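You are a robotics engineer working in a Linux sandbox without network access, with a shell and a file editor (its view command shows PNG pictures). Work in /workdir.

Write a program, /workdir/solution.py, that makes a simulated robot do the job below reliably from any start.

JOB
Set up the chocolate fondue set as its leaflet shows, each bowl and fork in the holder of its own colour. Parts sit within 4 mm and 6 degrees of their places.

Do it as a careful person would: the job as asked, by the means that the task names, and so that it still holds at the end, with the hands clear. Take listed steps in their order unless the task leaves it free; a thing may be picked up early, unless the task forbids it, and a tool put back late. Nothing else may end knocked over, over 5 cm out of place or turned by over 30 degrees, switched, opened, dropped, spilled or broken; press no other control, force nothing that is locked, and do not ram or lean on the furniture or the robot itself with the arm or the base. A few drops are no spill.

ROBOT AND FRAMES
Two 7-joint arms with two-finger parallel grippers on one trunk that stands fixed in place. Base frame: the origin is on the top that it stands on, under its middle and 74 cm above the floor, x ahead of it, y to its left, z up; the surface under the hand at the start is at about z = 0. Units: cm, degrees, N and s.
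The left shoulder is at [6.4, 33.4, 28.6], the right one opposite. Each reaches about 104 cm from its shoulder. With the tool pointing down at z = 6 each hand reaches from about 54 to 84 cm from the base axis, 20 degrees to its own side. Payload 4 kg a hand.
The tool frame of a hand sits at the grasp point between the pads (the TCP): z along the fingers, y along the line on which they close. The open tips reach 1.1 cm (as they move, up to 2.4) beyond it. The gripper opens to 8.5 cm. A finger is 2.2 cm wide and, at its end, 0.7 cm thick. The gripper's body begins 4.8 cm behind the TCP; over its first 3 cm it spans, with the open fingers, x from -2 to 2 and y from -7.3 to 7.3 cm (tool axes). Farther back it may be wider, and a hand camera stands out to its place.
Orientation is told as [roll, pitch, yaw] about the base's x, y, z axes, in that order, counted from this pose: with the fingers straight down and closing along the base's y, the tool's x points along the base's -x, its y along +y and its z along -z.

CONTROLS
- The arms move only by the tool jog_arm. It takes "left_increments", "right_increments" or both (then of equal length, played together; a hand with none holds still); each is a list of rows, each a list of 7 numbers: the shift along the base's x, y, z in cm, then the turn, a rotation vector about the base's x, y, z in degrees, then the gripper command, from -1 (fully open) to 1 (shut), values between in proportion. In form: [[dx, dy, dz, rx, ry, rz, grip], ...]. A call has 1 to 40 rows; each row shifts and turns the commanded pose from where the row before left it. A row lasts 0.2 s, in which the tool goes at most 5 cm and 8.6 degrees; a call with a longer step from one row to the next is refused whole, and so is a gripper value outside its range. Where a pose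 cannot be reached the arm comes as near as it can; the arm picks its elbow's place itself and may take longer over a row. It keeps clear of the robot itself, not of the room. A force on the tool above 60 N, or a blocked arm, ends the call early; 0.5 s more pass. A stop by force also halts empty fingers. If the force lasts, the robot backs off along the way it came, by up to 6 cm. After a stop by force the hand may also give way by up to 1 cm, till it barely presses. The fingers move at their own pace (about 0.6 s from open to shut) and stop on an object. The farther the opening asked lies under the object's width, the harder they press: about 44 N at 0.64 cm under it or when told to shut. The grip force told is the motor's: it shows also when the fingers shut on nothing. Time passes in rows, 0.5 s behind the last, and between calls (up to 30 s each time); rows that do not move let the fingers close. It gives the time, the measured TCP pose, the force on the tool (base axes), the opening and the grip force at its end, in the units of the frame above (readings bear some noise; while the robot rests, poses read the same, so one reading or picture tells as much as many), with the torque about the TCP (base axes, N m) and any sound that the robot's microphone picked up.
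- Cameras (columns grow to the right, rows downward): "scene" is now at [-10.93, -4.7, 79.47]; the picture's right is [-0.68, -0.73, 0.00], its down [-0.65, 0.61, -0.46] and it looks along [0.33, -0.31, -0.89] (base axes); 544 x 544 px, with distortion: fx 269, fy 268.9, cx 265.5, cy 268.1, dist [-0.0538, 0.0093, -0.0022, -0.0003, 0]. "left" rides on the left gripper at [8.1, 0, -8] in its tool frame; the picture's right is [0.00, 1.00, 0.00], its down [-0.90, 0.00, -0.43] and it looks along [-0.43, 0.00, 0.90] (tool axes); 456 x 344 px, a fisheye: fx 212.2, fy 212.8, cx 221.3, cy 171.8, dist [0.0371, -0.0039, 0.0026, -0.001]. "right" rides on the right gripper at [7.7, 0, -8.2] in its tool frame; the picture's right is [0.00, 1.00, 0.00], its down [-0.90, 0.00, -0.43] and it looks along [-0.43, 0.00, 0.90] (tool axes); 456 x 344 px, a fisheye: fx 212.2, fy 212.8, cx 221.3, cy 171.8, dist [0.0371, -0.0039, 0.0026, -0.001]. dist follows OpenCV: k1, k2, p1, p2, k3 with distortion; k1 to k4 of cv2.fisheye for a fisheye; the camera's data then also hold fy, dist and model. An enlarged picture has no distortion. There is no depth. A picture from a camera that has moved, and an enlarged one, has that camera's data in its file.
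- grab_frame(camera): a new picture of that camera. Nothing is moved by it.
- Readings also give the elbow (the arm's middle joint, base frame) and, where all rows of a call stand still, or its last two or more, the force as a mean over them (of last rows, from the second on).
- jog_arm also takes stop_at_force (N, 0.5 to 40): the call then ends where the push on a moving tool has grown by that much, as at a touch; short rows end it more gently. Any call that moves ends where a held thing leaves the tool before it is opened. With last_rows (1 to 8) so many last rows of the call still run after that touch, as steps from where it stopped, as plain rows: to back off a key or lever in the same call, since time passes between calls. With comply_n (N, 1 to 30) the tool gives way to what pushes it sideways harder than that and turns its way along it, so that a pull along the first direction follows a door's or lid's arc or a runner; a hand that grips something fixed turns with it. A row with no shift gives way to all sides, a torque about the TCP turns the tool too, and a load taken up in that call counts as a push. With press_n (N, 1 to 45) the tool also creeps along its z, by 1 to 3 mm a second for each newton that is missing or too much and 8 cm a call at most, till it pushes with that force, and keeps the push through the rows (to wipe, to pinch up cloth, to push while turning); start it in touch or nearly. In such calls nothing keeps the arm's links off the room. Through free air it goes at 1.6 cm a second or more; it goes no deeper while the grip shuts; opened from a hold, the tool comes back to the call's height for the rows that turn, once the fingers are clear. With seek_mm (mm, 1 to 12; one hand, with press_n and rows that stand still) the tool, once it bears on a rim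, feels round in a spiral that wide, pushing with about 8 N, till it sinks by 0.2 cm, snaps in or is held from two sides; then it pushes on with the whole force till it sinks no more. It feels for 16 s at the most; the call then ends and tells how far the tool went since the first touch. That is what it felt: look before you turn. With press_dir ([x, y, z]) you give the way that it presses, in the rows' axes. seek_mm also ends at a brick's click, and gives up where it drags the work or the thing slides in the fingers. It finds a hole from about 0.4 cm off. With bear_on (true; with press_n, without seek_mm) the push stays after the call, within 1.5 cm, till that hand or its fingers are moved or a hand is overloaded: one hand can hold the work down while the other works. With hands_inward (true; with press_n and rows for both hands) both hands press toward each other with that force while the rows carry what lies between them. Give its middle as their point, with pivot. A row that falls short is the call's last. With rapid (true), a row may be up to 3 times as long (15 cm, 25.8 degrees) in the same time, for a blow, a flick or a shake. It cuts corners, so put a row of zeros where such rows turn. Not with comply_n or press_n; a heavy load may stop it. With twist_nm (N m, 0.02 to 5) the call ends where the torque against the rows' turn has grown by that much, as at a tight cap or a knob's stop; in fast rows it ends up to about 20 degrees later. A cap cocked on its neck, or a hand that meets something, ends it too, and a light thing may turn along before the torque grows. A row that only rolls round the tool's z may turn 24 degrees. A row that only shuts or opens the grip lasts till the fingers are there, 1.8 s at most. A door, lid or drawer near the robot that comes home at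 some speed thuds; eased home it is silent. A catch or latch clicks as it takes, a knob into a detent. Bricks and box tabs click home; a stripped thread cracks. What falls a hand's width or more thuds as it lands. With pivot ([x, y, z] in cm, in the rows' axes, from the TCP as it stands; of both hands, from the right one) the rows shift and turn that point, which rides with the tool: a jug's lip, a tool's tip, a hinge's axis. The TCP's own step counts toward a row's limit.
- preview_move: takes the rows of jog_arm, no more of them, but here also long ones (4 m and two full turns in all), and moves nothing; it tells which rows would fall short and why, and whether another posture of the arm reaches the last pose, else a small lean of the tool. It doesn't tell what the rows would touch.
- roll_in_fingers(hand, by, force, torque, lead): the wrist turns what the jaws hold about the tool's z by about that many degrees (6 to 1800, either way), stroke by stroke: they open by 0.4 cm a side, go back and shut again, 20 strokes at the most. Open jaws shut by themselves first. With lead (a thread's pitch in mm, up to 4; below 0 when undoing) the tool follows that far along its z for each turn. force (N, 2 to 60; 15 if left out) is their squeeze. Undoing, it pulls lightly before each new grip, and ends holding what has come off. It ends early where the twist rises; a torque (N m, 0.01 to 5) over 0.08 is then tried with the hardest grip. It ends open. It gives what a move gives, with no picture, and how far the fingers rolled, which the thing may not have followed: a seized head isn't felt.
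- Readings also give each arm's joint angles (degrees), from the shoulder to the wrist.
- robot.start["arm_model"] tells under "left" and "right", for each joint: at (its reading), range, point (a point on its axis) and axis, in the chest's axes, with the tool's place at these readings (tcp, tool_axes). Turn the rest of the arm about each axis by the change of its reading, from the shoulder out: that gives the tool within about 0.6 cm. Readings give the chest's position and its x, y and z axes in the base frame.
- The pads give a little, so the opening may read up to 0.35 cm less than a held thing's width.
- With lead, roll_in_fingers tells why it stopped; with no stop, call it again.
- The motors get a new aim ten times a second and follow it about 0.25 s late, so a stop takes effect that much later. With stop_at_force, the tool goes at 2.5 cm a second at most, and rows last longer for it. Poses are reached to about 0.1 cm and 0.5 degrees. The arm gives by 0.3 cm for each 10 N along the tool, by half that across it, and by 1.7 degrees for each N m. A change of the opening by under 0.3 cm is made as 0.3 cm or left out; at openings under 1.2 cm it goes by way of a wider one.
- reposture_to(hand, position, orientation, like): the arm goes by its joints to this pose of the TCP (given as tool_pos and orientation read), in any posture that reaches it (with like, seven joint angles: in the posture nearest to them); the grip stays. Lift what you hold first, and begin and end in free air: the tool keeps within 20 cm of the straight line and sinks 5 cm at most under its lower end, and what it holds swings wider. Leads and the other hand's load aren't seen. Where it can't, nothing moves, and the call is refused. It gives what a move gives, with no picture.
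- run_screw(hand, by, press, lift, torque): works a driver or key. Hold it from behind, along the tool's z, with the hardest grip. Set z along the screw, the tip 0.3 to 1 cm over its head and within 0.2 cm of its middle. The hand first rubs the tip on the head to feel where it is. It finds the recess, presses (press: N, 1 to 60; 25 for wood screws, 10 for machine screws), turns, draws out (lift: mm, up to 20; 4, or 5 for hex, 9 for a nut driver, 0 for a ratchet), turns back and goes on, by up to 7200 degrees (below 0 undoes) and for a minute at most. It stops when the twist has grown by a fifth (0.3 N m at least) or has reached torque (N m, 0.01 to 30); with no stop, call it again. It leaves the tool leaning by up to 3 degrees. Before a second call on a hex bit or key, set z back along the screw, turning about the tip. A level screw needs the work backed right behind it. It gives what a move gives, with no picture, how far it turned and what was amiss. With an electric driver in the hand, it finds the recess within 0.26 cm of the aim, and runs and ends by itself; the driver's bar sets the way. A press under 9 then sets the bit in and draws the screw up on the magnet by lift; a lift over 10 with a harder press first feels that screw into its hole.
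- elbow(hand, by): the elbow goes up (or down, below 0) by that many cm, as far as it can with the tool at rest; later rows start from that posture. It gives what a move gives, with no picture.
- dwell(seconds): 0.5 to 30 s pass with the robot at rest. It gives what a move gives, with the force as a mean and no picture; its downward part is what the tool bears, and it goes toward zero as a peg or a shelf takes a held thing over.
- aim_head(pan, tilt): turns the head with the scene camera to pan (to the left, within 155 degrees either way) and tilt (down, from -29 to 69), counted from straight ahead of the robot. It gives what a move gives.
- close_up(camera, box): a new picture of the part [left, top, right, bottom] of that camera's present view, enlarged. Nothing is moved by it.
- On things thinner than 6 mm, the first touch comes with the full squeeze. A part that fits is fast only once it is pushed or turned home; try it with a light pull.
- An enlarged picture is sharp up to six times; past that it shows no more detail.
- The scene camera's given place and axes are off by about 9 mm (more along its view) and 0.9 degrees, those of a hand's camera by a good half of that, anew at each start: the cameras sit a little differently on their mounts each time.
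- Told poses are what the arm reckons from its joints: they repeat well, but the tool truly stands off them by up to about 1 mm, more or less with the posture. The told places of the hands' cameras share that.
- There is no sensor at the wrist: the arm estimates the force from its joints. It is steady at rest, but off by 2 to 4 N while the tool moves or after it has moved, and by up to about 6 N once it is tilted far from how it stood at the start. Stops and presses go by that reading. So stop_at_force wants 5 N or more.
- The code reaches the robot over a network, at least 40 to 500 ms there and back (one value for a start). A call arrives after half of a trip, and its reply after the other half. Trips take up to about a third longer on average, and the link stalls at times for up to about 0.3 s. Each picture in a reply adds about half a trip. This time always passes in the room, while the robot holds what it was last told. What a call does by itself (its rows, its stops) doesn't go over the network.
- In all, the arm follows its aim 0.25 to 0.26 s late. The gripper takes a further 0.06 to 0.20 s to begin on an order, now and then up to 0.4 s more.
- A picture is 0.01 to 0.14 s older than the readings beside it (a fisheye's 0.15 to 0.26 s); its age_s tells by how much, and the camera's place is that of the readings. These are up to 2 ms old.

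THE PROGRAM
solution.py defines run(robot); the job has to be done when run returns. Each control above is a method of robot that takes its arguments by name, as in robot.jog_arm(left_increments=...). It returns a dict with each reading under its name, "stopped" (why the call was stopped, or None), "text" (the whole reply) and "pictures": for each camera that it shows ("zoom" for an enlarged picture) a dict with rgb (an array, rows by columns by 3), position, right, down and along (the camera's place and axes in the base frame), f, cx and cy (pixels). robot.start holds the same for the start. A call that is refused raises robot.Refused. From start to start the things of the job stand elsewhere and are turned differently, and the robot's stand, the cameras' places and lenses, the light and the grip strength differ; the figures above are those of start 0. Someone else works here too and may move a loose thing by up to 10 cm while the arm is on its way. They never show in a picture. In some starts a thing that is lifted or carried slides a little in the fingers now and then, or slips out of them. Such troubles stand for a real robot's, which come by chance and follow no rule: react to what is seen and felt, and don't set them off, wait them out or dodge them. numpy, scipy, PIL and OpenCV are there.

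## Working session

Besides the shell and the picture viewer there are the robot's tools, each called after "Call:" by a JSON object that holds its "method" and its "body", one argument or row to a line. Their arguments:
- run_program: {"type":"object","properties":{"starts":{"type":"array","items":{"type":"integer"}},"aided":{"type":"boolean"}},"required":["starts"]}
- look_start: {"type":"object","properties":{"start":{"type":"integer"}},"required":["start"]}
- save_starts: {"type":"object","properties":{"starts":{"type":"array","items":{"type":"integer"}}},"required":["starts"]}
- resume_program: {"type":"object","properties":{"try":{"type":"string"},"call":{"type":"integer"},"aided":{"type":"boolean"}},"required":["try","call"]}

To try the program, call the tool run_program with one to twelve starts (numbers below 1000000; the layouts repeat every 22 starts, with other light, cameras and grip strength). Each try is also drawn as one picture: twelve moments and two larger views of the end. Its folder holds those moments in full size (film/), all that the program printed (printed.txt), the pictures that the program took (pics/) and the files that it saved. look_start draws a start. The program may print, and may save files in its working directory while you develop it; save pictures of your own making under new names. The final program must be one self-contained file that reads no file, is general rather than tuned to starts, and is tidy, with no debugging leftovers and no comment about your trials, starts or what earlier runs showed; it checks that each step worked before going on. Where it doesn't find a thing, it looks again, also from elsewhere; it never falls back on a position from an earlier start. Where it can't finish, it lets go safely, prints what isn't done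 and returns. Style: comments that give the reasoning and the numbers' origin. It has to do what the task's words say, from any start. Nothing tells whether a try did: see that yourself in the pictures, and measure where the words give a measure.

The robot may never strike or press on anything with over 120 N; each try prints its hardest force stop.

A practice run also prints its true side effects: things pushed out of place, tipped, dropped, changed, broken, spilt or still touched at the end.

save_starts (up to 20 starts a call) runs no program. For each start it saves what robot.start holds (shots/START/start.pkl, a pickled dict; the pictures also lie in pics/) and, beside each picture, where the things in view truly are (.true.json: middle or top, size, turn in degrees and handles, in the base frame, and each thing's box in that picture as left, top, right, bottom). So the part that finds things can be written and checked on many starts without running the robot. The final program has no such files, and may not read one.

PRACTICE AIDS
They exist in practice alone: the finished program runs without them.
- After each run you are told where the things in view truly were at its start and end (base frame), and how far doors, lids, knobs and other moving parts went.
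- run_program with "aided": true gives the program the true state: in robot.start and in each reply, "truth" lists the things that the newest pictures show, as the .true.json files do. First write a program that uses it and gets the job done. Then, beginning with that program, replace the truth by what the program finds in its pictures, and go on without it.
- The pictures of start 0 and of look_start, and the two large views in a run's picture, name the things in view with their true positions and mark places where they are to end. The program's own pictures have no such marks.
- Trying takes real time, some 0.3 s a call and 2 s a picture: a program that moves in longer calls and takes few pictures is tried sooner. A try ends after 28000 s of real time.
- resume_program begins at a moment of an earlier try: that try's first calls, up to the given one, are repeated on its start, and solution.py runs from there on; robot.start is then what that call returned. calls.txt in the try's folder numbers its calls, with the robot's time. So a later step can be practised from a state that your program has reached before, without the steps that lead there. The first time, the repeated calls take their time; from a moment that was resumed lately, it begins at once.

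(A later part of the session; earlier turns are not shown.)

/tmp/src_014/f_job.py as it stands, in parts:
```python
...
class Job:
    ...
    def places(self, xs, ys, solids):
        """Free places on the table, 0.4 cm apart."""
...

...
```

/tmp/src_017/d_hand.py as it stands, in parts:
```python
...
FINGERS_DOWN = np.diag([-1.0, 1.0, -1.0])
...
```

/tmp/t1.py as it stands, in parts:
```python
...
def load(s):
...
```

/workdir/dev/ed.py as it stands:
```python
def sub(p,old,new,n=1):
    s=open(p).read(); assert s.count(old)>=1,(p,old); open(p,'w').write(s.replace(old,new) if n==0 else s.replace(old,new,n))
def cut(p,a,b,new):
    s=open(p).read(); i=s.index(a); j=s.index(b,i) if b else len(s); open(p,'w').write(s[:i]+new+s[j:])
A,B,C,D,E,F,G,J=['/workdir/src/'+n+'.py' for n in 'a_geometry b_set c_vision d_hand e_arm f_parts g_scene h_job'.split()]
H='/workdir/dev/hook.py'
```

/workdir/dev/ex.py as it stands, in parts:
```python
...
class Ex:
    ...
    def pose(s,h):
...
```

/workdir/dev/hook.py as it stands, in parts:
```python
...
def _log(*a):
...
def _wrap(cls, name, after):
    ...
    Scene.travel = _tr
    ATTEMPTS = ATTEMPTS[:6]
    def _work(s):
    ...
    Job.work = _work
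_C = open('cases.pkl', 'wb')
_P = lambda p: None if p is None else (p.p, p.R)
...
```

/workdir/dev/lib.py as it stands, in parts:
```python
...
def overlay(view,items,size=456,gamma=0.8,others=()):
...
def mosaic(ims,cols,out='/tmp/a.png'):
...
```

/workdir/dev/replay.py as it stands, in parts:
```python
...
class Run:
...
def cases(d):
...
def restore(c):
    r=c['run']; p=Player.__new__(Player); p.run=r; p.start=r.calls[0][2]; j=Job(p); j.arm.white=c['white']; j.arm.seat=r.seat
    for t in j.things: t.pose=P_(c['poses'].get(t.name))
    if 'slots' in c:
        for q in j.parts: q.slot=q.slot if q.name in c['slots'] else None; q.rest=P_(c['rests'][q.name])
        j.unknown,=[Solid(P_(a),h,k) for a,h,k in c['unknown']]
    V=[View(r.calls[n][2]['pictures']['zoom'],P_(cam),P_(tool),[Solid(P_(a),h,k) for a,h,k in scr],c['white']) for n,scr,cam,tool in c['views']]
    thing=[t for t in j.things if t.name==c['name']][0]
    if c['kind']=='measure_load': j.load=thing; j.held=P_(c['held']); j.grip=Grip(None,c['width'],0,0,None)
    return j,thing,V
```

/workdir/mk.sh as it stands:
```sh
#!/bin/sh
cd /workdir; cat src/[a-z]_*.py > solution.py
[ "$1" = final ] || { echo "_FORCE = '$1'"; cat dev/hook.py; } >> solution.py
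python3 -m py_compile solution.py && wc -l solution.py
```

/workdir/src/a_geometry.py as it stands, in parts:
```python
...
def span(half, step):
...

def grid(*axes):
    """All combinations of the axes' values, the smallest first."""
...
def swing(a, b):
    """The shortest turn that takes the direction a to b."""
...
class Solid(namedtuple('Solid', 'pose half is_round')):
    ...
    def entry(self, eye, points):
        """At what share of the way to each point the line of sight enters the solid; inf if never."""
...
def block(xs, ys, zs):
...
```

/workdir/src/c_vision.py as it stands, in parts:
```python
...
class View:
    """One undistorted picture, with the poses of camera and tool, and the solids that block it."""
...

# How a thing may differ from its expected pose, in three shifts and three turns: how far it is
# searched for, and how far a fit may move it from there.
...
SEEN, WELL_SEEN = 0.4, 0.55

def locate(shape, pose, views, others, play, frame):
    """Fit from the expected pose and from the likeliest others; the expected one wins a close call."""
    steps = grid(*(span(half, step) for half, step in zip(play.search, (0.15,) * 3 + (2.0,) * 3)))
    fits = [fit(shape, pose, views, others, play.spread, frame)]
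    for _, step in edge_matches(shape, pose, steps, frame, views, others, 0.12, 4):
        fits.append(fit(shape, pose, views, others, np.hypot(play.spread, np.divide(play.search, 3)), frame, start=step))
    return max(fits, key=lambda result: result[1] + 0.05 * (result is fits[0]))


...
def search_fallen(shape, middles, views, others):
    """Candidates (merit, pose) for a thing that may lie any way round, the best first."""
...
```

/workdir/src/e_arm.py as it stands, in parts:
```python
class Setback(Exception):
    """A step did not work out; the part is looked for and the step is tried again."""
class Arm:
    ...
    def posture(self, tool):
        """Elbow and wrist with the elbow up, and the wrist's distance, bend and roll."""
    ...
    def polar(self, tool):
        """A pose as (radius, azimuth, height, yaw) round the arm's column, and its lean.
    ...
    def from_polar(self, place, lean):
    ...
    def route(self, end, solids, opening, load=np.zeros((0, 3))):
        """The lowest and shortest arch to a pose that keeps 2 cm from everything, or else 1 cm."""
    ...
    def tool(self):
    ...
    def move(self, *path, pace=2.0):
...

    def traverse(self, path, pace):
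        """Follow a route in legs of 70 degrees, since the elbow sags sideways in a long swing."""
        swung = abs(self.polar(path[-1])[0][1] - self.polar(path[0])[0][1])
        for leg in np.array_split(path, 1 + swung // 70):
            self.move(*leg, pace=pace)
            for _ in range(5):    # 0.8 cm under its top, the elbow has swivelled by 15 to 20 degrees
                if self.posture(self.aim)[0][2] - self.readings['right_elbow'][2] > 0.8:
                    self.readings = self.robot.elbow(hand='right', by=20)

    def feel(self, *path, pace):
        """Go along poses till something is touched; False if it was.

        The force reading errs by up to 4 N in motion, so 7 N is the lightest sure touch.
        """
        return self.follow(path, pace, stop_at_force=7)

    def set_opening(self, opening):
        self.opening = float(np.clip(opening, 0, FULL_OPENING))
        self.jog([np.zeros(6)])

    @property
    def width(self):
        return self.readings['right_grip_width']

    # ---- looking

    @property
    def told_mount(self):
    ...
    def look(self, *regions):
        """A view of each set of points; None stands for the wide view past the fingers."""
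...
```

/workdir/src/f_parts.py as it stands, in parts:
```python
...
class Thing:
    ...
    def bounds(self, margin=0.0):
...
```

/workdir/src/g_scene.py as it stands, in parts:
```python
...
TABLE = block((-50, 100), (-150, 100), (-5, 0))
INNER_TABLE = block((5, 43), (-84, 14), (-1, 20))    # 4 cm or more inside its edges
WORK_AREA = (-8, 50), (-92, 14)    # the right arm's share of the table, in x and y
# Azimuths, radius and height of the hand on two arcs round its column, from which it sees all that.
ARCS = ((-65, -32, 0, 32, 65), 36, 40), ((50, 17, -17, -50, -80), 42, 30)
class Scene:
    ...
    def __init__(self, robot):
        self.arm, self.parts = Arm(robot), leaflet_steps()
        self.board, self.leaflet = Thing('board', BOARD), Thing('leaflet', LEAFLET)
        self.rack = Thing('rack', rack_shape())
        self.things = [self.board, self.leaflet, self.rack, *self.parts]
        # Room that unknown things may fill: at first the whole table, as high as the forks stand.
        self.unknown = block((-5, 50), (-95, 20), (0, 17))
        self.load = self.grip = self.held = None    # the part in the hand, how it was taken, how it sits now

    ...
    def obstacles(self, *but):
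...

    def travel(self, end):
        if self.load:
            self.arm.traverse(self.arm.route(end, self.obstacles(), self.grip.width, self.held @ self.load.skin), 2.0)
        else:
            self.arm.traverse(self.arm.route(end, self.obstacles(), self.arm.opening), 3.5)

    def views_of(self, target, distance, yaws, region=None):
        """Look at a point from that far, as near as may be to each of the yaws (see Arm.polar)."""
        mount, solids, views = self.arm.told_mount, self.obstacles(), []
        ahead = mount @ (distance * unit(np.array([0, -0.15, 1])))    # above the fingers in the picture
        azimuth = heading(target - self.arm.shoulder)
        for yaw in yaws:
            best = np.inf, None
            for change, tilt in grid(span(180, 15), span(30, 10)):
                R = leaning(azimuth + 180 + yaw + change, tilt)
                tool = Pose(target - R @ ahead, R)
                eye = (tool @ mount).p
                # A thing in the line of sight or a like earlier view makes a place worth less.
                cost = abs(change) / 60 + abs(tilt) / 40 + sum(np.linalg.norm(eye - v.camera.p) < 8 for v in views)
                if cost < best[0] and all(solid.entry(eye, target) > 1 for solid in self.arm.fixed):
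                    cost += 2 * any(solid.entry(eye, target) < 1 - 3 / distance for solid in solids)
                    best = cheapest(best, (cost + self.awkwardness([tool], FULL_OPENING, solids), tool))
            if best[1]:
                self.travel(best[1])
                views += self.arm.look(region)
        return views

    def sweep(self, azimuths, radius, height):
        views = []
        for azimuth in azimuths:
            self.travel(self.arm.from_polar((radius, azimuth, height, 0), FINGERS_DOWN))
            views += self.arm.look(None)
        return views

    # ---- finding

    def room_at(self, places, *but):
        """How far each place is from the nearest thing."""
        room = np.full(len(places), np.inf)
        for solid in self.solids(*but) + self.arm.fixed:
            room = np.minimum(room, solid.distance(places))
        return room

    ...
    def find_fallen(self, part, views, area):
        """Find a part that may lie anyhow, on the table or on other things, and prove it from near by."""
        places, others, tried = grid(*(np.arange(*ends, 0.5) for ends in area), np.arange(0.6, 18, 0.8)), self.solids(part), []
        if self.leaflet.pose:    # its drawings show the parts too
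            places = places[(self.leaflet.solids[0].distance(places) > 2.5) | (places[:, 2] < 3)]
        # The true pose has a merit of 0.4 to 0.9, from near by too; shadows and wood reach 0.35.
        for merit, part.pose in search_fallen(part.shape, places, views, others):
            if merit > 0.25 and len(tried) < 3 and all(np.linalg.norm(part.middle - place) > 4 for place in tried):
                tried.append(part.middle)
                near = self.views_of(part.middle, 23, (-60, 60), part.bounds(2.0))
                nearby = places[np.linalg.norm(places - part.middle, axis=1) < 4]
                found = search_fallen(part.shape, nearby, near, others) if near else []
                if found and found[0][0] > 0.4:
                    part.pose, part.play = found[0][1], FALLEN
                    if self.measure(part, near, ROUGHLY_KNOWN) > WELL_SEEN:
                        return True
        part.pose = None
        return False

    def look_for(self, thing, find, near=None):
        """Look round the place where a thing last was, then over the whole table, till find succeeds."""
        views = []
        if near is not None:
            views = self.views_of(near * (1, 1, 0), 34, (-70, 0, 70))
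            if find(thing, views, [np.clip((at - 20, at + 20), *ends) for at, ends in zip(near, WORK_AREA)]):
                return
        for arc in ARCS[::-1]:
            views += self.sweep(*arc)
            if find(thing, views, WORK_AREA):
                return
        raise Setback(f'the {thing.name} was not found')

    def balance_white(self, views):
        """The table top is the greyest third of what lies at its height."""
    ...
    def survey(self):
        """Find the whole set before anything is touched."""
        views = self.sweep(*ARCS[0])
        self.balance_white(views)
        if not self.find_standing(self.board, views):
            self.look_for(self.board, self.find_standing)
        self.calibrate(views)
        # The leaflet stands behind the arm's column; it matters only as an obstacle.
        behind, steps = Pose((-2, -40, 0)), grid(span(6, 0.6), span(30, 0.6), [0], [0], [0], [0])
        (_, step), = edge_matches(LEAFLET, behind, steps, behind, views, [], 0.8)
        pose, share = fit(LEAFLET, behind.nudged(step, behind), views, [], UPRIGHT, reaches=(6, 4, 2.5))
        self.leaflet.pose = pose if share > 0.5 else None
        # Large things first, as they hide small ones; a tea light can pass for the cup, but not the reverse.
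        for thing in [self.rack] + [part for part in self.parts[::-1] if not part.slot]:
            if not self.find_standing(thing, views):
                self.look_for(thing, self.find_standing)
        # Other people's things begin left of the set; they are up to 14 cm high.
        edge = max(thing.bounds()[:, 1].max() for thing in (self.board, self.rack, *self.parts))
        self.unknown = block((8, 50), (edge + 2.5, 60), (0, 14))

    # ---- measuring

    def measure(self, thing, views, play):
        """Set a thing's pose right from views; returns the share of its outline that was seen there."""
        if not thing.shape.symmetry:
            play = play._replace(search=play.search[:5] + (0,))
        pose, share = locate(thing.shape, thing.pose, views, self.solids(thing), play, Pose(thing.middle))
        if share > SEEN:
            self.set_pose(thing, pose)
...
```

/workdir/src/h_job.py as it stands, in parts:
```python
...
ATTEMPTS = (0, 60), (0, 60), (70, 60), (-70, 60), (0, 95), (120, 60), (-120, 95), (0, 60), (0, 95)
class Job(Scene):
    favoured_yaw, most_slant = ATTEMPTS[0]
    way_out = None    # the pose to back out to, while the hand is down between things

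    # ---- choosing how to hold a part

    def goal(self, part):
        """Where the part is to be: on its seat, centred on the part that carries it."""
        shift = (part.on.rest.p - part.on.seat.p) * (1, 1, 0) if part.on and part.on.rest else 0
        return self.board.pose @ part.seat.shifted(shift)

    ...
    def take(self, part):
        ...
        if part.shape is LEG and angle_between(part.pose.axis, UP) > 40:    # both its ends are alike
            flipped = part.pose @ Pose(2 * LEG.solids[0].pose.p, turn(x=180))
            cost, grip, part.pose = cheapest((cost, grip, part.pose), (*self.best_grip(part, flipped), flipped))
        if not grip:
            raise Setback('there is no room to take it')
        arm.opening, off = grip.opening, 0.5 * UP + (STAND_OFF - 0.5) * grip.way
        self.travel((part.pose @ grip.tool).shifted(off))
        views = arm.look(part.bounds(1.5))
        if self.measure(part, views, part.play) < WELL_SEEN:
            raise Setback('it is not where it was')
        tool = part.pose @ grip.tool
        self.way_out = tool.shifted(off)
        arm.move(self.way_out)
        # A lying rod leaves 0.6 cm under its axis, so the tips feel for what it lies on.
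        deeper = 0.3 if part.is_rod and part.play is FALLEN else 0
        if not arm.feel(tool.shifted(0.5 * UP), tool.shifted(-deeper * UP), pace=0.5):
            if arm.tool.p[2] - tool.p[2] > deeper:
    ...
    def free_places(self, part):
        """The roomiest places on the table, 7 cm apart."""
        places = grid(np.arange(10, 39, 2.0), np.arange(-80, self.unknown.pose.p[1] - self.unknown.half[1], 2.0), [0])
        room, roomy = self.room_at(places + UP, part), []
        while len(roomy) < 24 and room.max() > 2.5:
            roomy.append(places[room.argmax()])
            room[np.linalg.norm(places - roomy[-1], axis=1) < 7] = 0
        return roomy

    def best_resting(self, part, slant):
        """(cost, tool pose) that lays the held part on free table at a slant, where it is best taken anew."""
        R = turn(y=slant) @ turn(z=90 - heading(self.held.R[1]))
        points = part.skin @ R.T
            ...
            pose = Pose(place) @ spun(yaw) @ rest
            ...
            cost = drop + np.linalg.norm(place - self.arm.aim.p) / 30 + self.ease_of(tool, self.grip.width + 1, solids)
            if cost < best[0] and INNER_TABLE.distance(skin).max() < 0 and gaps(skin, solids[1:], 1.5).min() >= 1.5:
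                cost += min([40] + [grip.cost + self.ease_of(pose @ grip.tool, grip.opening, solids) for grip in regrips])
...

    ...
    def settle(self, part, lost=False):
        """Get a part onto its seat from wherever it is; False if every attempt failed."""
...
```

```bash
cd /workdir; python3 - <<'E'
import sys; sys.path.insert(0,'dev')
from ed import *
cut(E,"    def traverse(","    def feel(",'''    def traverse(self, path, pace):
        """Follow a route in legs, raising the elbow after each, since it sags sideways in a swing.

        The legs are short beside the column, where a sagging elbow would meet the wall.
        """
        swung = abs(self.polar(path[-1])[0][1] - self.polar(path[0])[0][1])
        most = 70 if path[-1].p[0] > self.shoulder[0] else 15
        for leg in np.array_split(path, min(len(path), 1 + swung // most)):
            self.move(*leg, pace=pace)
            for _ in range(5):    # 0.8 cm under its top, the elbow has swivelled by 15 to 20 degrees
                if self.posture(self.aim)[0][2] - self.readings['right_elbow'][2] > 0.8:
                    self.readings = self.robot.elbow(hand='right', by=20)

    @property
    def is_wound(self):
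        """While the upper arm is upright, its two turning joints can creep round against each other."""
        return abs(self.readings['right_joint angles'][2]) > 90

    def unwind(self):
        """Turn both back. With the upper arm about upright, this hardly moves the hand."""
        _, azimuth, _, yaw = self.polar(self.aim)[0]
        self.readings = self.robot.reposture_to(
            hand='right', position=self.readings['right_tool_pos'], orientation=self.readings['right_orientation'],
            like=[float(azimuth), 7, 0, 82, 0, 92, float(yaw)])
        self.aim = self.tool

''')
cut(G,"    def travel(self","    def views_of(",'''    def travel(self, end):
        arm = self.arm
        if self.load:
            return arm.traverse(arm.route(end, self.obstacles(), self.grip.width, self.held @ self.load.skin), 2.0)
        if arm.is_wound:
            _, radius, height = ARCS[0]
            aloft = arm.from_polar((radius, np.clip(arm.polar(arm.aim)[0][1], -45, 45), height, 0), FINGERS_DOWN)
            with suppress(Setback):    # a wound arm may fall short of it
                arm.traverse(arm.route(aloft, self.obstacles(), arm.opening), 3.5)
            if arm.aim.p[2] > height - 10:
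                arm.unwind()
        arm.traverse(arm.route(end, self.obstacles(), arm.opening), 3.5)

    def view_from(self, tool, region):
        """A list with the view from a pose, empty if the hand cannot get there."""
        with suppress(Setback):
            self.travel(tool)
            return self.arm.look(region)
        return []

''')
sub(G,'''                if cost < best[0] and all(solid.entry(eye, target) > 1 for solid in self.arm.fixed):
''','''                in_front = tool.p[0] > self.arm.shoulder[0]
                if cost < best[0] and in_front and all(solid.entry(eye, target) > 1 for solid in self.arm.fixed):
''')
cut(G,"            if best[1]:\n","    # ---- finding",'''            if best[1]:
                views += self.view_from(best[1], region)
        return views

    def sweep(self, azimuths, radius, height):
        tools = [self.arm.from_polar((radius, azimuth, height, self.favoured_yaw / 2), FINGERS_DOWN) for azimuth in azimuths]
        return [view for tool in tools for view in self.view_from(tool, None)]

''')
sub(G,"        self.load = self.grip = self.held = None","        self.inner_table, self.favoured_yaw = None, 0\n        self.load = self.grip = self.held = None")
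sub(G,"INNER_TABLE = block((5, 43), (-84, 14), (-1, 20))    # 4 cm or more inside its edges\n","")
cut(G,"        # Other people's things begin left","    # ---- measuring",'''        # Other people's things, up to 14 cm high, begin left of the set, and the table ends right of it.
        ys = np.vstack([thing.bounds() for thing in (self.board, self.rack, *self.parts)])[:, 1]
        self.unknown = block((8, 50), (ys.max() + 2.5, 60), (0, 14))
        self.inner_table = block((5, 43), (ys.min() + 1, ys.max()), (-1, 20))

''')
sub(J,"INNER_TABLE.distance","self.inner_table.distance")
sub(J,'''        places = grid(np.arange(10, 39, 2.0), np.arange(-80, self.unknown.pose.p[1] - self.unknown.half[1], 2.0), [0])
''','''        places = self.inner_table.pose.p * (1, 1, 0) + grid(*(span(half - 4, 2) for half in self.inner_table.half[:2]), [0])
''')
sub(J,"    favoured_yaw, most_slant = ATTEMPTS[0]\n","    most_slant = ATTEMPTS[0][1]\n")
cut(G,"        # The true pose has a merit","    def look_for(",'''        # From afar the true pose has a merit of 0.13 to 0.6. From near by it has 0.08 to 0.4, and
        # a place without the part 0.04.
        for merit, part.pose in search_fallen(part.shape, places, views, others):
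            if merit > 0.1 and len(tried) < 3 and all(np.linalg.norm(part.middle - place) > 4 for place in tried):
                tried.append(part.middle)
                near = self.views_of(part.middle, 23, (-60, 60), part.bounds(2.0))
                nearby = places[np.linalg.norm(places - part.middle, axis=1) < 4]
                found = search_fallen(part.shape, nearby, near, others) if near else []
                if found and found[0][0] > 0.06:
                    part.pose, part.play = found[0][1], FALLEN
                    if self.measure(part, near, ROUGHLY_KNOWN) > FALLEN.proof:
                        return True
        part.pose = None
        return False

''')
cut(C,"# How a thing may differ","def locate(",'''# A thing that is there shows 0.65 of its outline or more, 0.55 when the hand hides much of it, and
# 0.5 when it is a fork whose bright shaft lies on the table. Where it is not, 0.35 at most fit by chance.
SEEN = 0.4
# How a thing may differ from its expected pose, in three shifts and three turns: how far it is
# searched for and how far a fit may move it from there; and the share of its outline that proves it.
Play = namedtuple('Play', 'search spread proof', defaults=(0.55,))
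ON_TABLE = Play((0.9, 0.9, 0, 0, 0, 6), (1, 1, 0.1, 0.1, 0.1, 5))
IN_RACK = Play((1.2, 1.2, 0, 4, 4, 0), (1, 1, 0.05, 2, 2, 1))
IN_FINGERS = Play((0.6, 0, 1.2, 0, 10, 0), (0.07, 0.05, 0.07, 0.7, 2, 1))
IN_SEAT = Play((0.75, 0.75, 0, 4, 4, 0), (0.3, 0.3, 0.1, 2, 2, 3))
ROUGHLY_KNOWN = Play((0.6, 0.6, 0.6, 0, 0, 0), (1, 1, 1, 10, 10, 10))
FALLEN = Play((0.6, 0.6, 0, 0, 0, 0), (0.5, 0.5, 0.1, 1, 1, 2), 0.45)


''')
sub(J,"< WELL_SEEN","< part.play.proof",0)
sub('/workdir/dev/replay.py',"    V=[View(r.calls","    j.inner_table=block((5,43),(-78,j.unknown.pose.p[1]-j.unknown.half[1]-2.5),(-1,20))\n    V=[View(r.calls")
E
grep -n "WELL_SEEN\|INNER_TABLE" src/*.py; grep -n "check_seat\|play" src/h_job.py
```

```text
85:        if self.measure(part, views, part.play) < part.play.proof:
91:        deeper = 0.3 if part.is_rod and part.play is FALLEN else 0
98:        settled = part.play._replace(search=(0,) * 6)
99:        if self.measure(part, views[1:], settled) < SEEN or self.measure(part, views, settled) < part.play.proof:
110:        far = STAND_OFF if part.play is FALLEN else part.depth + 1.5
122:    def check_seat(self, part):
193:        if self.measure(part, views[:1], IN_SEAT) < SEEN or not self.check_seat(part):
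270:                if not self.check_seat(part):
288:        return [part for part in exposed if self.measure(part, views, IN_SEAT) < SEEN or not self.check_seat(part)]
```

```bash
cd /workdir; python3 - <<'E'
import sys; sys.path.insert(0,'dev')
from ed import *
sub(G,'''        views = self.sweep(*ARCS[0])
        self.balance_white(views)
''','''        views = self.sweep(*ARCS[0])
        if not views:
            raise Setback('the arm does not come over the table')
        self.balance_white(views)
''')
cut(H,"    ATTEMPTS = ATTEMPTS[:6]","_C = open(",'''    ATTEMPTS = ATTEMPTS[:7]
    class _Gone(Exception): pass
    _fa = Job.find_again
    def _find_again(s, part, **k):
        try: _fa(s, part, **k)
        except Setback:
            part.misses = getattr(part, 'misses', 0) + 1
            t = [t for t in s.arm.robot.truth if t['name'].split()[0] == part.name.split()[0] and t['name'][-4:] == part.name[-4:]]
            if part.misses > 1 or t and t[0]['centre'][2] < -9: raise _Gone
            raise
    Job.find_again = _find_again
    def _work(s):
        s.survey()
        if 'WIND' in _FORCE:
            a = s.arm; s.travel(a.from_polar((36, 30, 40, 0), FINGERS_DOWN))
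            a.readings = a.robot.reposture_to(hand='right', position=a.readings['right_tool_pos'], orientation=a.readings['right_orientation'], like=[-130, -7, -160, 82, 0, 92, 0]); a.aim = a.tool
            _log('WOUND', a.readings['right_joint angles'])
        for part in s.parts:
            if part.on and not part.on.rest or 'ring' in part.name and not all(p.rest for p in s.parts[2:5]): continue
            try: s.settle(part)
            except _Gone: _log('  !! GONE', part.name)
    Job.work = _work
_wrap(Arm, 'unwind', lambda s, r, t: _log('  UNWOUND', s.readings['right_joint angles'], s.readings['text'][-200:]))
''')
E
./mk.sh ''; cat /tmp/play.py; timeout 500 python3 /tmp/play.py 017_start9 2>&1 | tail -5; ./mk.sh 'fork|WIND'
```

```text
1718 solution.py
# offline smoke test of the dev build: play the survey of a recorded run back
import sys,os;sys.path.insert(0,'/workdir/dev')
from replay import *
os.makedirs('/tmp/pl',exist_ok=True); p=Player(sys.argv[1]); os.chdir('/tmp/pl')
ns={}; exec(compile(open('/workdir/solution.py').read(),'solution.py','exec'),ns); ns['run'](p)
CRASH
1718 solution.py
```

```bash
cd /workdir; tail -25 /tmp/pl/log.txt | cut -c1-200
```

```text
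  File "solution.py", line 1627, in g
    try: r = f(s, *a, **k)
             ~^^^^^^^^^^^^
  File "solution.py", line 1340, in take
    self.travel((part.pose @ grip.tool).shifted(off))
    ~~~~~~~~~~~^^^^^^^^^^^^^^^^^^^^^^^^^^^^^^^^^^^^^^
  File "solution.py", line 1627, in g
    try: r = f(s, *a, **k)
             ~^^^^^^^^^^^^
  File "solution.py", line 1090, in travel
    arm.traverse(arm.route(end, self.obstacles(), arm.opening), 3.5)
    ~~~~~~~~~~~~^^^^^^^^^^^^^^^^^^^^^^^^^^^^^^^^^^^^^^^^^^^^^^^^^^^^
  File "solution.py", line 855, in traverse
    self.readings = self.robot.elbow(hand='right', by=20)
                    ~~~~~~~~~~~~~~~~^^^^^^^^^^^^^^^^^^^^^
  File "solution.py", line 1593, in call
    r = getattr(s.r, name)(**k); s.n += 1; s.note(r)
  File "/workdir/dev/replay.py", line 28, in call
    if s.n>=len(s.run.calls) or s.run.calls[s.n][0]!=name: raise EOFError((s.n,name))
                                                           ^^^^^^^^^^^^^^^^^^^^^^^^^^
EOFError: (29, 'elbow')

CRASH                              ^^^^^^^^^^^^^^^^^^^^^^^^^^
EOFError: (29, 'elbow')
```

Call:
{"method": "run_program", "body": {
  "starts": [7,12],
  "aided": true
}}

```text
start 7: the program ran to its end; ended at 1436 s after 769 calls; force stops 0; side effects: none; picture: runs/019_start7/film.png
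truly, at the start (base frame, cm): fondue board middle [25.0, -46.5, 3.8], turned 90.0 degrees; burner cup middle [6.3, -53.2, 1.1], turned 15.0 degrees; tea light middle [40.6, -68.3, 0.8], turned 105.0 degrees; stand leg middle [27.5, -21.3, 4.6], turned 74.0 degrees; stand leg middle [28.9, -16.5, 4.6], turned 74.0 degrees; stand leg middle [30.2, -11.7, 4.6], turned 74.0 degrees; pot ring middle [23.8, -76.3, 0.9], turned 93.0 degrees; fondue pot middle [8.5, -71.2, 3.3], turned 13.0 degrees; fondue pot lid middle [39.6, -79.9, 1.8], turned 125.0 degrees; green dip bowl middle [40.9, -28.1, 1.6], turned -61.0 degrees; green fondue fork middle [23.7, -17.4, 8.5], turned 74.0 degrees; yellow dip bowl middle [41.1, -8.9, 1.6], turned -15.0 degrees; yellow fondue fork middle [24.9, -13.0, 8.5], turned 74.0 degrees; red dip bowl middle [41.8, -44.9, 1.6], turned -32.0 degrees; red fondue fork middle [26.2, -8.6, 8.5], turned 74.0 degrees; blue dip bowl middle [39.9, -18.0, 1.6], turned -29.0 degrees
truly, at the end (base frame, cm): fondue board middle [25.0, -46.5, 3.8], turned 90.0 degrees; burner cup middle [25.1, -46.5, 2.7], turned 45.0 degrees; tea light middle [25.0, -46.5, 3.8], turned 118.0 degrees; stand leg middle [27.5, -42.0, 5.4], turned 60.0 degrees; stand leg middle [19.8, -46.5, 5.4], turned 40.0 degrees; stand leg middle [27.6, -51.0, 5.4], turned 30.0 degrees; pot ring middle [25.0, -46.5, 8.8], turned 90.0 degrees; fondue pot middle [27.6, -46.5, 12.4], turned 90.0 degrees; fondue pot lid middle [25.1, -46.4, 16.9], turned 140.0 degrees; green dip bowl middle [32.5, -37.1, 3.2], turned -58.0 degrees; green fondue fork middle [28.7, -38.1, 2.2], turned 8.0 degrees; yellow dip bowl middle [17.5, -36.9, 3.2], turned 61.0 degrees; yellow fondue fork middle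 [23.0, -34.9, 9.4], turned -135.0 degrees; red dip bowl middle [32.5, -56.0, 3.2], turned -40.0 degrees; red fondue fork middle [26.9, -57.4, 9.4], turned -173.0 degrees; blue dip bowl middle [17.4, -56.0, 3.2], turned 163.0 degrees
Not done: green fork

start 12: the program ran to its end; ended at 1304 s after 688 calls; force stops 0; side effects: none; picture: runs/019_start12/film.png
truly, at the start (base frame, cm): fondue board middle [25.0, -41.5, 3.8], turned 90.0 degrees; burner cup middle [41.8, -50.3, 1.1], turned -45.0 degrees; tea light middle [21.2, -59.7, 0.8], turned 91.0 degrees; stand leg middle [19.4, -22.0, 4.6], turned 90.0 degrees; stand leg middle [19.4, -17.0, 4.6], turned 90.0 degrees; stand leg middle [19.4, -12.0, 4.6], turned 90.0 degrees; pot ring middle [22.6, -70.6, 0.9], turned 87.0 degrees; fondue pot middle [6.8, -60.9, 3.3], turned -178.0 degrees; fondue pot lid middle [39.0, -75.3, 1.8], turned 140.0 degrees; green dip bowl middle [42.0, -33.1, 1.6], turned 37.0 degrees; green fondue fork middle [14.6, -19.3, 8.5], turned 90.0 degrees; yellow dip bowl middle [38.1, -4.5, 1.6], turned -63.0 degrees; yellow fondue fork middle [14.6, -14.7, 8.5], turned 90.0 degrees; red dip bowl middle [39.0, -18.9, 1.6], turned 55.0 degrees; red fondue fork middle [14.6, -10.1, 8.5], turned 90.0 degrees; blue dip bowl middle [4.2, -16.0, 1.6], turned 67.0 degrees
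truly, at the end (base frame, cm): fondue board middle [25.0, -41.5, 3.8], turned 90.0 degrees; burner cup middle [25.1, -41.5, 2.7], turned -23.0 degrees; tea light middle [25.0, -41.5, 3.8], turned 117.0 degrees; stand leg middle [27.6, -37.0, 5.4], turned 70.0 degrees; stand leg middle [19.8, -41.5, 5.4], turned 60.0 degrees; stand leg middle [27.6, -46.0, 5.4], turned 40.0 degrees; pot ring middle [24.9, -41.4, 8.8], turned 90.0 degrees; fondue pot middle [27.4, -41.3, 12.4], turned 91.0 degrees; fondue pot lid middle [25.0, -41.4, 16.9], turned 165.0 degrees; green dip bowl middle [32.6, -32.0, 3.2], turned 53.0 degrees; green fondue fork middle [27.0, -35.7, 2.3], turned -100.0 degrees; yellow dip bowl middle [17.5, -32.0, 3.2], turned 13.0 degrees; yellow fondue fork middle [22.8, -30.6, 9.4], turned -165.0 degrees; red dip bowl middle [32.5, -51.1, 3.2], turned -2.0 degrees; red fondue fork middle [27.1, -52.6, 9.4], turned -76.0 degrees; blue dip bowl middle [17.5, -51.1, 3.2], turned -163.0 degrees
Not done: green fork
```

```bash
cd /workdir; for r in 019_start7 019_start12; do echo $r; grep -n "WOUND\|DROP\|Setback\|REFIND\|ASIDE\|PUT.*fork\|GONE\|GAVE\|==.*fork\|leant" runs/$r/log.txt | cut -c1-190; done
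```

```text
019_start7
33:WOUND [-125.3, -7.7, -146.3, 82.1, -4.3, 91.2, 8.9]
37:  UNWOUND [25.8, 6.6, -4.1, 82.4, 0.0, 91.2, 0.2] .8, 6.6, -4.1, 82.4, 0.0, 91.2, 0.2]
166:  !! Setback in take : the fingers met something
184:  REFIND pot ring True #162 [ 26.09 -67.71  -0.06] tilt 0.2 [([26.1, -67.7, 0.9], 0)] cpu 5.0
350:== blue fork #307 [ 22.86 -21.93   0.8 ] tilt 0.0 cost 0.1 polar [20.23 33.29 15.54  0.86] lean 5 slant 5 w 1.2 way [0. 0. 1.] cpu 0.2
361:  DROP
363:  !! Setback in travel : FORCED the held thing left the tool
380:  REFIND blue fork True #336 [ 44.39 -13.78   0.32] tilt 89.2 [] cpu 5.0
381:== blue fork #336 [ 44.39 -13.78   0.32] tilt 89.2 cost 51.9 polar [32.45 26.25  2.52  1.41] lean 0 slant 89 w 1.2 way [0. 0. 1.] cpu 0.6
392:  !! Setback in hover : it cannot be set in as it is held
393:  ASIDE 90 8.8 [ 39.75 -80.58   0.58] tilt 90.0 cpu 1.7
416:  REFIND blue fork True #370 [ 39.93 -80.55   0.71] tilt 90.9 [] cpu 5.0
417:== blue fork #370 [ 39.93 -80.55   0.71] tilt 90.9 cost 6.9 polar [ 51.27 -68.2    2.7   68.39] lean 36 slant 55 w 1.2 way [0. 0. 1.] cpu 0.5
445:  !! Setback in put : it does not sit right
462:  REFIND blue fork True #417 [ 24.56 -57.35   1.55] tilt 5.6 [] cpu 4.5
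464:== blue fork #417 [ 24.56 -57.35   1.55] tilt 5.6 cost 0.0 polar [ 30.13 -55.22  16.13 -65.74] lean 6 slant 0 w 1.2 way [0. 0. 1.] cpu 0.2
488:  PUT blue fork t=779
489:== red fork #440 [26.62 -8.66  0.8 ] tilt 0.0 cost 0.3 polar [31.9  49.73 15.45  4.42] lean 0 slant 0 w 1.2 way [0. 0. 1.] cpu 0.2
501:  DROP
503:  !! Setback in travel : FORCED the held thing left the tool
520:  REFIND red fork True #469 [ 32.03 -15.94   0.48] tilt 89.8 [([34.5, -23.3, 0.6], 90)] cpu 5.3
521:== red fork #469 [ 32.03 -15.94   0.48] tilt 89.8 cost 45.5 polar [ 30.5   11.86   2.63 -82.36] lean 45 slant 45 w 1.2 way [0. 0. 1.] cpu 0.9
532:  !! Setback in hover : it cannot be set in as it is held
533:  ASIDE -90 9.4 [ 24.72 -83.23   0.7 ] tilt 90.0 cpu 1.7
556:  REFIND red fork True #502 [ 24.67 -83.37   0.68] tilt 90.7 [([31.9, -80.6, 0.6], 90)] cpu 5.4
557:== red fork #502 [ 24.67 -83.37   0.68] tilt 90.7 cost 7.5 polar [  55.73  -54.17    2.74 -105.46] lean 36 slant 55 w 1.2 way [0. 0. 1.] cpu 0.6
590:  PUT red fork t=977
591:== yellow fork #536 [ 25.37 -13.08   0.8 ] tilt 0.0 cost 0.2 polar [27.92 45.79 15.6  -1.64] lean 10 slant 10 w 1.2 way [0. 0. 1.] cpu 0.2
603:  DROP
605:  !! Setback in travel : FORCED the held thing left the tool
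622:  REFIND yellow fork True #565 [ 23.66 -23.66   1.51] tilt 94.3 [([31.3, -24.2, 0.9], 92)] cpu 4.2
623:== yellow fork #565 [ 23.66 -23.66   1.51] tilt 94.3 cost 45.6 polar [ 31.99  15.05   2.71 -19.53] lean 45 slant 49 w 1.2 way [0. 0. 1.] cpu 0.6
633:  !! Setback in hover : it cannot be set in as it is held
634:  ASIDE -90 9.5 [ 39.28 -77.93   0.96] tilt 90.0 cpu 1.8
657:  REFIND yellow fork True #599 [ 39.62 -78.31   0.78] tilt 91.2 [([32.3, -80.7, 0.6], 90)] cpu 4.2
658:== yellow fork #599 [ 39.62 -78.31   0.78] tilt 91.2 cost 6.6 polar [ 53.78 -68.7    2.72  87.5 ] lean 36 slant 55 w 1.2 way [0. 0. 1.] cpu 0.5
683:  PUT yellow fork t=1151
684:== green fork #624 [ 24.11 -17.51   0.8 ] tilt 0.0 cost 0.1 polar [23.9  40.55 15.54  3.6 ] lean 5 slant 5 w 1.2 way [0. 0. 1.] cpu 0.2
695:  DROP
697:  !! Setback in travel : FORCED the held thing left the tool
714:  REFIND green fork True #652 [ 26.34 -27.87   1.84] tilt 88.8 [([28.1, -35.4, 2.2], 90)] cpu 5.5
716:== green fork #652 [ 26.34 -27.87   1.84] tilt 88.8 cost 60.4 polar [ 21.66   4.36   3.91 -81.  ] lean 12 slant 89 w 0.4 way [ 0.49 -0.3   0.82] cpu 0.8
726:  !! Setback in hover : it cannot be set in as it is held
727:  ASIDE -90 9.6 [ 26.06 -81.56   0.93] tilt 90.0 cpu 1.7
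728:  !! Setback in route : there is no free way
748:  REFIND green fork True #684 [ 29.68 -30.61   4.27] tilt 100.1 [([28.7, -38.1, 2.2], 90)] cpu 4.9
749:== green fork #684 no grip [ 29.68 -30.61   4.27] tilt 100.1 cpu 0.8
750:  !! Setback in take : there is no room to take it
767:  REFIND green fork True #703 [ 28.71 -30.54   2.71] tilt 93.0 [([28.7, -38.1, 2.2], 90)] cpu 5.4
769:== green fork #703 no grip [ 28.71 -30.54   2.71] tilt 93.0 cpu 0.8
770:  !! Setback in take : there is no room to take it
787:  REFIND green fork True #723 [ 27.66 -30.49   1.88] tilt 88.5 [([28.7, -38.1, 2.2], 90)] cpu 5.3
789:== green fork #723 no grip [ 27.66 -30.49   1.88] tilt 88.5 cpu 0.8
790:  !! Setback in take : there is no room to take it
807:  REFIND green fork True #741 [ 28.68 -30.55   2.72] tilt 93.1 [([28.7, -38.1, 2.2], 90)] cpu 4.5
809:== green fork #741 no grip [ 28.68 -30.55   2.72] tilt 93.1 cpu 0.8
810:  !! Setback in take : there is no room to take it
832:  REFIND green fork True #766 [ 27.68 -30.47   1.95] tilt 88.5 [([28.7, -38.1, 2.2], 90)] cpu 7.2
834:== green fork #766 no grip [ 27.68 -30.47   1.95] tilt 88.5 cpu 0.7
835:  !! Setback in take : there is no room to take it
839:  !! GAVE UP green fork t=1436
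019_start12
32:WOUND [-125.3, -7.7, -146.4, 82.0, -4.3, 91.5, 8.5]
36:  UNWOUND [24.5, 6.4, -6.1, 82.7, 0.5, 90.9, -0.7] , 6.4, -6.1, 82.7, 0.5, 90.9, -0.7]
331:== blue fork #288 [ 15.04 -23.74   0.8 ] tilt 0.0 cost 1.0 polar [13.16 46.18 15.68 23.87] lean 20 slant 20 w 1.2 way [0. 0. 1.] cpu 0.2
342:  DROP
344:  !! Setback in travel : FORCED the held thing left the tool
361:  REFIND blue fork True #317 [ 19.4  -22.86   2.7 ] tilt 97.7 [] cpu 4.5
362:== blue fork #317 [ 19.4  -22.86   2.7 ] tilt 97.7 cost 46.0 polar [25.44 40.03  3.26  5.52] lean 45 slant 53 w 0.4 way [0. 0. 1.] cpu 0.7
372:  !! Setback in hover : it cannot be set in as it is held
373:  ASIDE -90 11.1 [ 39.28 -71.81   1.54] tilt 90.0 cpu 1.6
396:  REFIND blue fork True #350 [ 39.41 -71.75   0.67] tilt 90.3 [] cpu 5.4
397:== blue fork #350 [ 39.41 -71.75   0.67] tilt 90.3 cost 7.5 polar [ 47.81 -66.1    2.81  85.63] lean 36 slant 54 w 1.2 way [0. 0. 1.] cpu 0.5
441:  PUT blue fork t=692
442:== red fork #392 [15.03 -9.94  0.8 ] tilt 0.0 cost 0.0 polar [24.78 68.65 15.45  1.4 ] lean 0 slant 0 w 1.2 way [0. 0. 1.] cpu 0.1
454:  DROP
456:  !! Setback in travel : FORCED the held thing left the tool
473:  REFIND red fork True #422 [17.28 -2.06  0.5 ] tilt 89.7 [([24.0, -6.0, 0.6], 90)] cpu 5.2
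474:== red fork #422 [17.28 -2.06  0.5 ] tilt 89.7 cost 45.0 polar [ 33.6   43.69   2.67 -74.44] lean 45 slant 45 w 1.2 way [0. 0. 1.] cpu 0.9
485:  !! Setback in hover : it cannot be set in as it is held
486:  ASIDE -90 10.4 [ 39.28 -71.81   0.72] tilt 90.0 cpu 1.5
509:  REFIND red fork True #457 [ 39.17 -71.63   0.67] tilt 90.4 [([31.9, -74.4, 0.6], 90)] cpu 5.2
510:== red fork #457 [ 39.17 -71.63   0.67] tilt 90.4 cost 7.4 polar [ 47.71 -66.31   2.81  86.29] lean 36 slant 54 w 1.2 way [0. 0. 1.] cpu 0.5
534:  PUT red fork t=870
535:== yellow fork #481 [ 15.04 -14.54   0.8 ] tilt 0.0 cost 0.2 polar [20.7  63.94 15.6  -3.89] lean 10 slant 10 w 1.2 way [0. 0. 1.] cpu 0.2
547:  DROP
549:  !! Setback in travel : FORCED the held thing left the tool
566:  REFIND yellow fork True #510 [ 38.93 -40.71   4.18] tilt 84.4 [([33.7, -35.2, 4.9], 85)] cpu 4.1
567:== yellow fork #510 [ 38.93 -40.71   4.18] tilt 84.4 cost 50.5 polar [ 29.32  -5.91   6.95 -40.77] lean 22 slant 67 w 0.4 way [0. 0. 1.] cpu 1.0
577:  !! Setback in hover : it cannot be set in as it is held
578:  ASIDE 90 9.4 [ 39.28 -71.81   0.98] tilt 90.0 cpu 1.1
600:  REFIND yellow fork True #542 [ 39.45 -71.93   0.59] tilt 90.4 [([32.2, -74.6, 0.6], 90)] cpu 5.3
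601:== yellow fork #542 [ 39.45 -71.93   0.59] tilt 90.4 cost 7.4 polar [ 48.1  -66.14   2.72  86.1 ] lean 36 slant 54 w 1.2 way [0. 0. 1.] cpu 0.5
626:  PUT yellow fork t=1045
627:== green fork #567 [ 15.04 -19.14   0.8 ] tilt 0.0 cost 0.4 polar [16.69 56.97 15.6   3.08] lean 10 slant 10 w 1.2 way [0. 0. 1.] cpu 0.1
638:  DROP
640:  !! Setback in travel : FORCED the held thing left the tool
657:  REFIND green fork True #595 [ 19.3  -34.12   2.84] tilt 92.8 [([27.0, -35.7, 2.3], 91)] cpu 4.8
658:== green fork #595 no grip [ 19.3  -34.12   2.84] tilt 92.8 cpu 0.6
659:  !! Setback in take : there is no room to take it
676:  REFIND green fork True #613 [ 19.3  -34.01   2.21] tilt 90.1 [([27.0, -35.7, 2.3], 91)] cpu 5.3
677:== green fork #613 no grip [ 19.3  -34.01   2.21] tilt 90.1 cpu 0.6
678:  !! Setback in take : there is no room to take it
695:  REFIND green fork True #631 [ 19.28 -34.03   2.56] tilt 91.5 [([27.0, -35.7, 2.3], 91)] cpu 5.3
696:== green fork #631 no grip [ 19.28 -34.03   2.56] tilt 91.5 cpu 0.6
697:  !! Setback in take : there is no room to take it
714:  REFIND green fork True #649 [ 19.28 -34.03   2.54] tilt 91.4 [([27.0, -35.7, 2.3], 91)] cpu 5.7
715:== green fork #649 no grip [ 19.28 -34.03   2.54] tilt 91.4 cpu 0.6
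716:  !! Setback in take : there is no room to take it
733:  REFIND green fork True #667 [ 19.31 -34.     2.32] tilt 90.5 [([27.0, -35.7, 2.3], 91)] cpu 5.3
734:== green fork #667 no grip [ 19.31 -34.     2.32] tilt 90.5 cpu 0.6
735:  !! Setback in take : there is no room to take it
752:  REFIND green fork True #685 [ 19.29 -34.04   2.58] tilt 91.6 [([27.0, -35.7, 2.3], 91)] cpu 5.0
753:== green fork #685 no grip [ 19.29 -34.04   2.58] tilt 91.6 cpu 0.6
754:  !! Setback in take : there is no room to take it
758:  !! GAVE UP green fork t=1304
```

```bash
cd /workdir; python3 - <<'E'
import sys;sys.path.insert(0,'/workdir/dev')
from replay import *
ims=[]
for d,ns in (('019_start12',(613,)),('019_start7',(652,723))):
    r=Run(d)
    for c in cases(d):
        if c['kind']=='measure' and c['n'] in ns:
            j,t,V=restore(c)
            ims+=[overlay(v,[(t.shape,t.pose)]) for v in V]
mosaic(ims,3)
E
```

```text
(no output)
```

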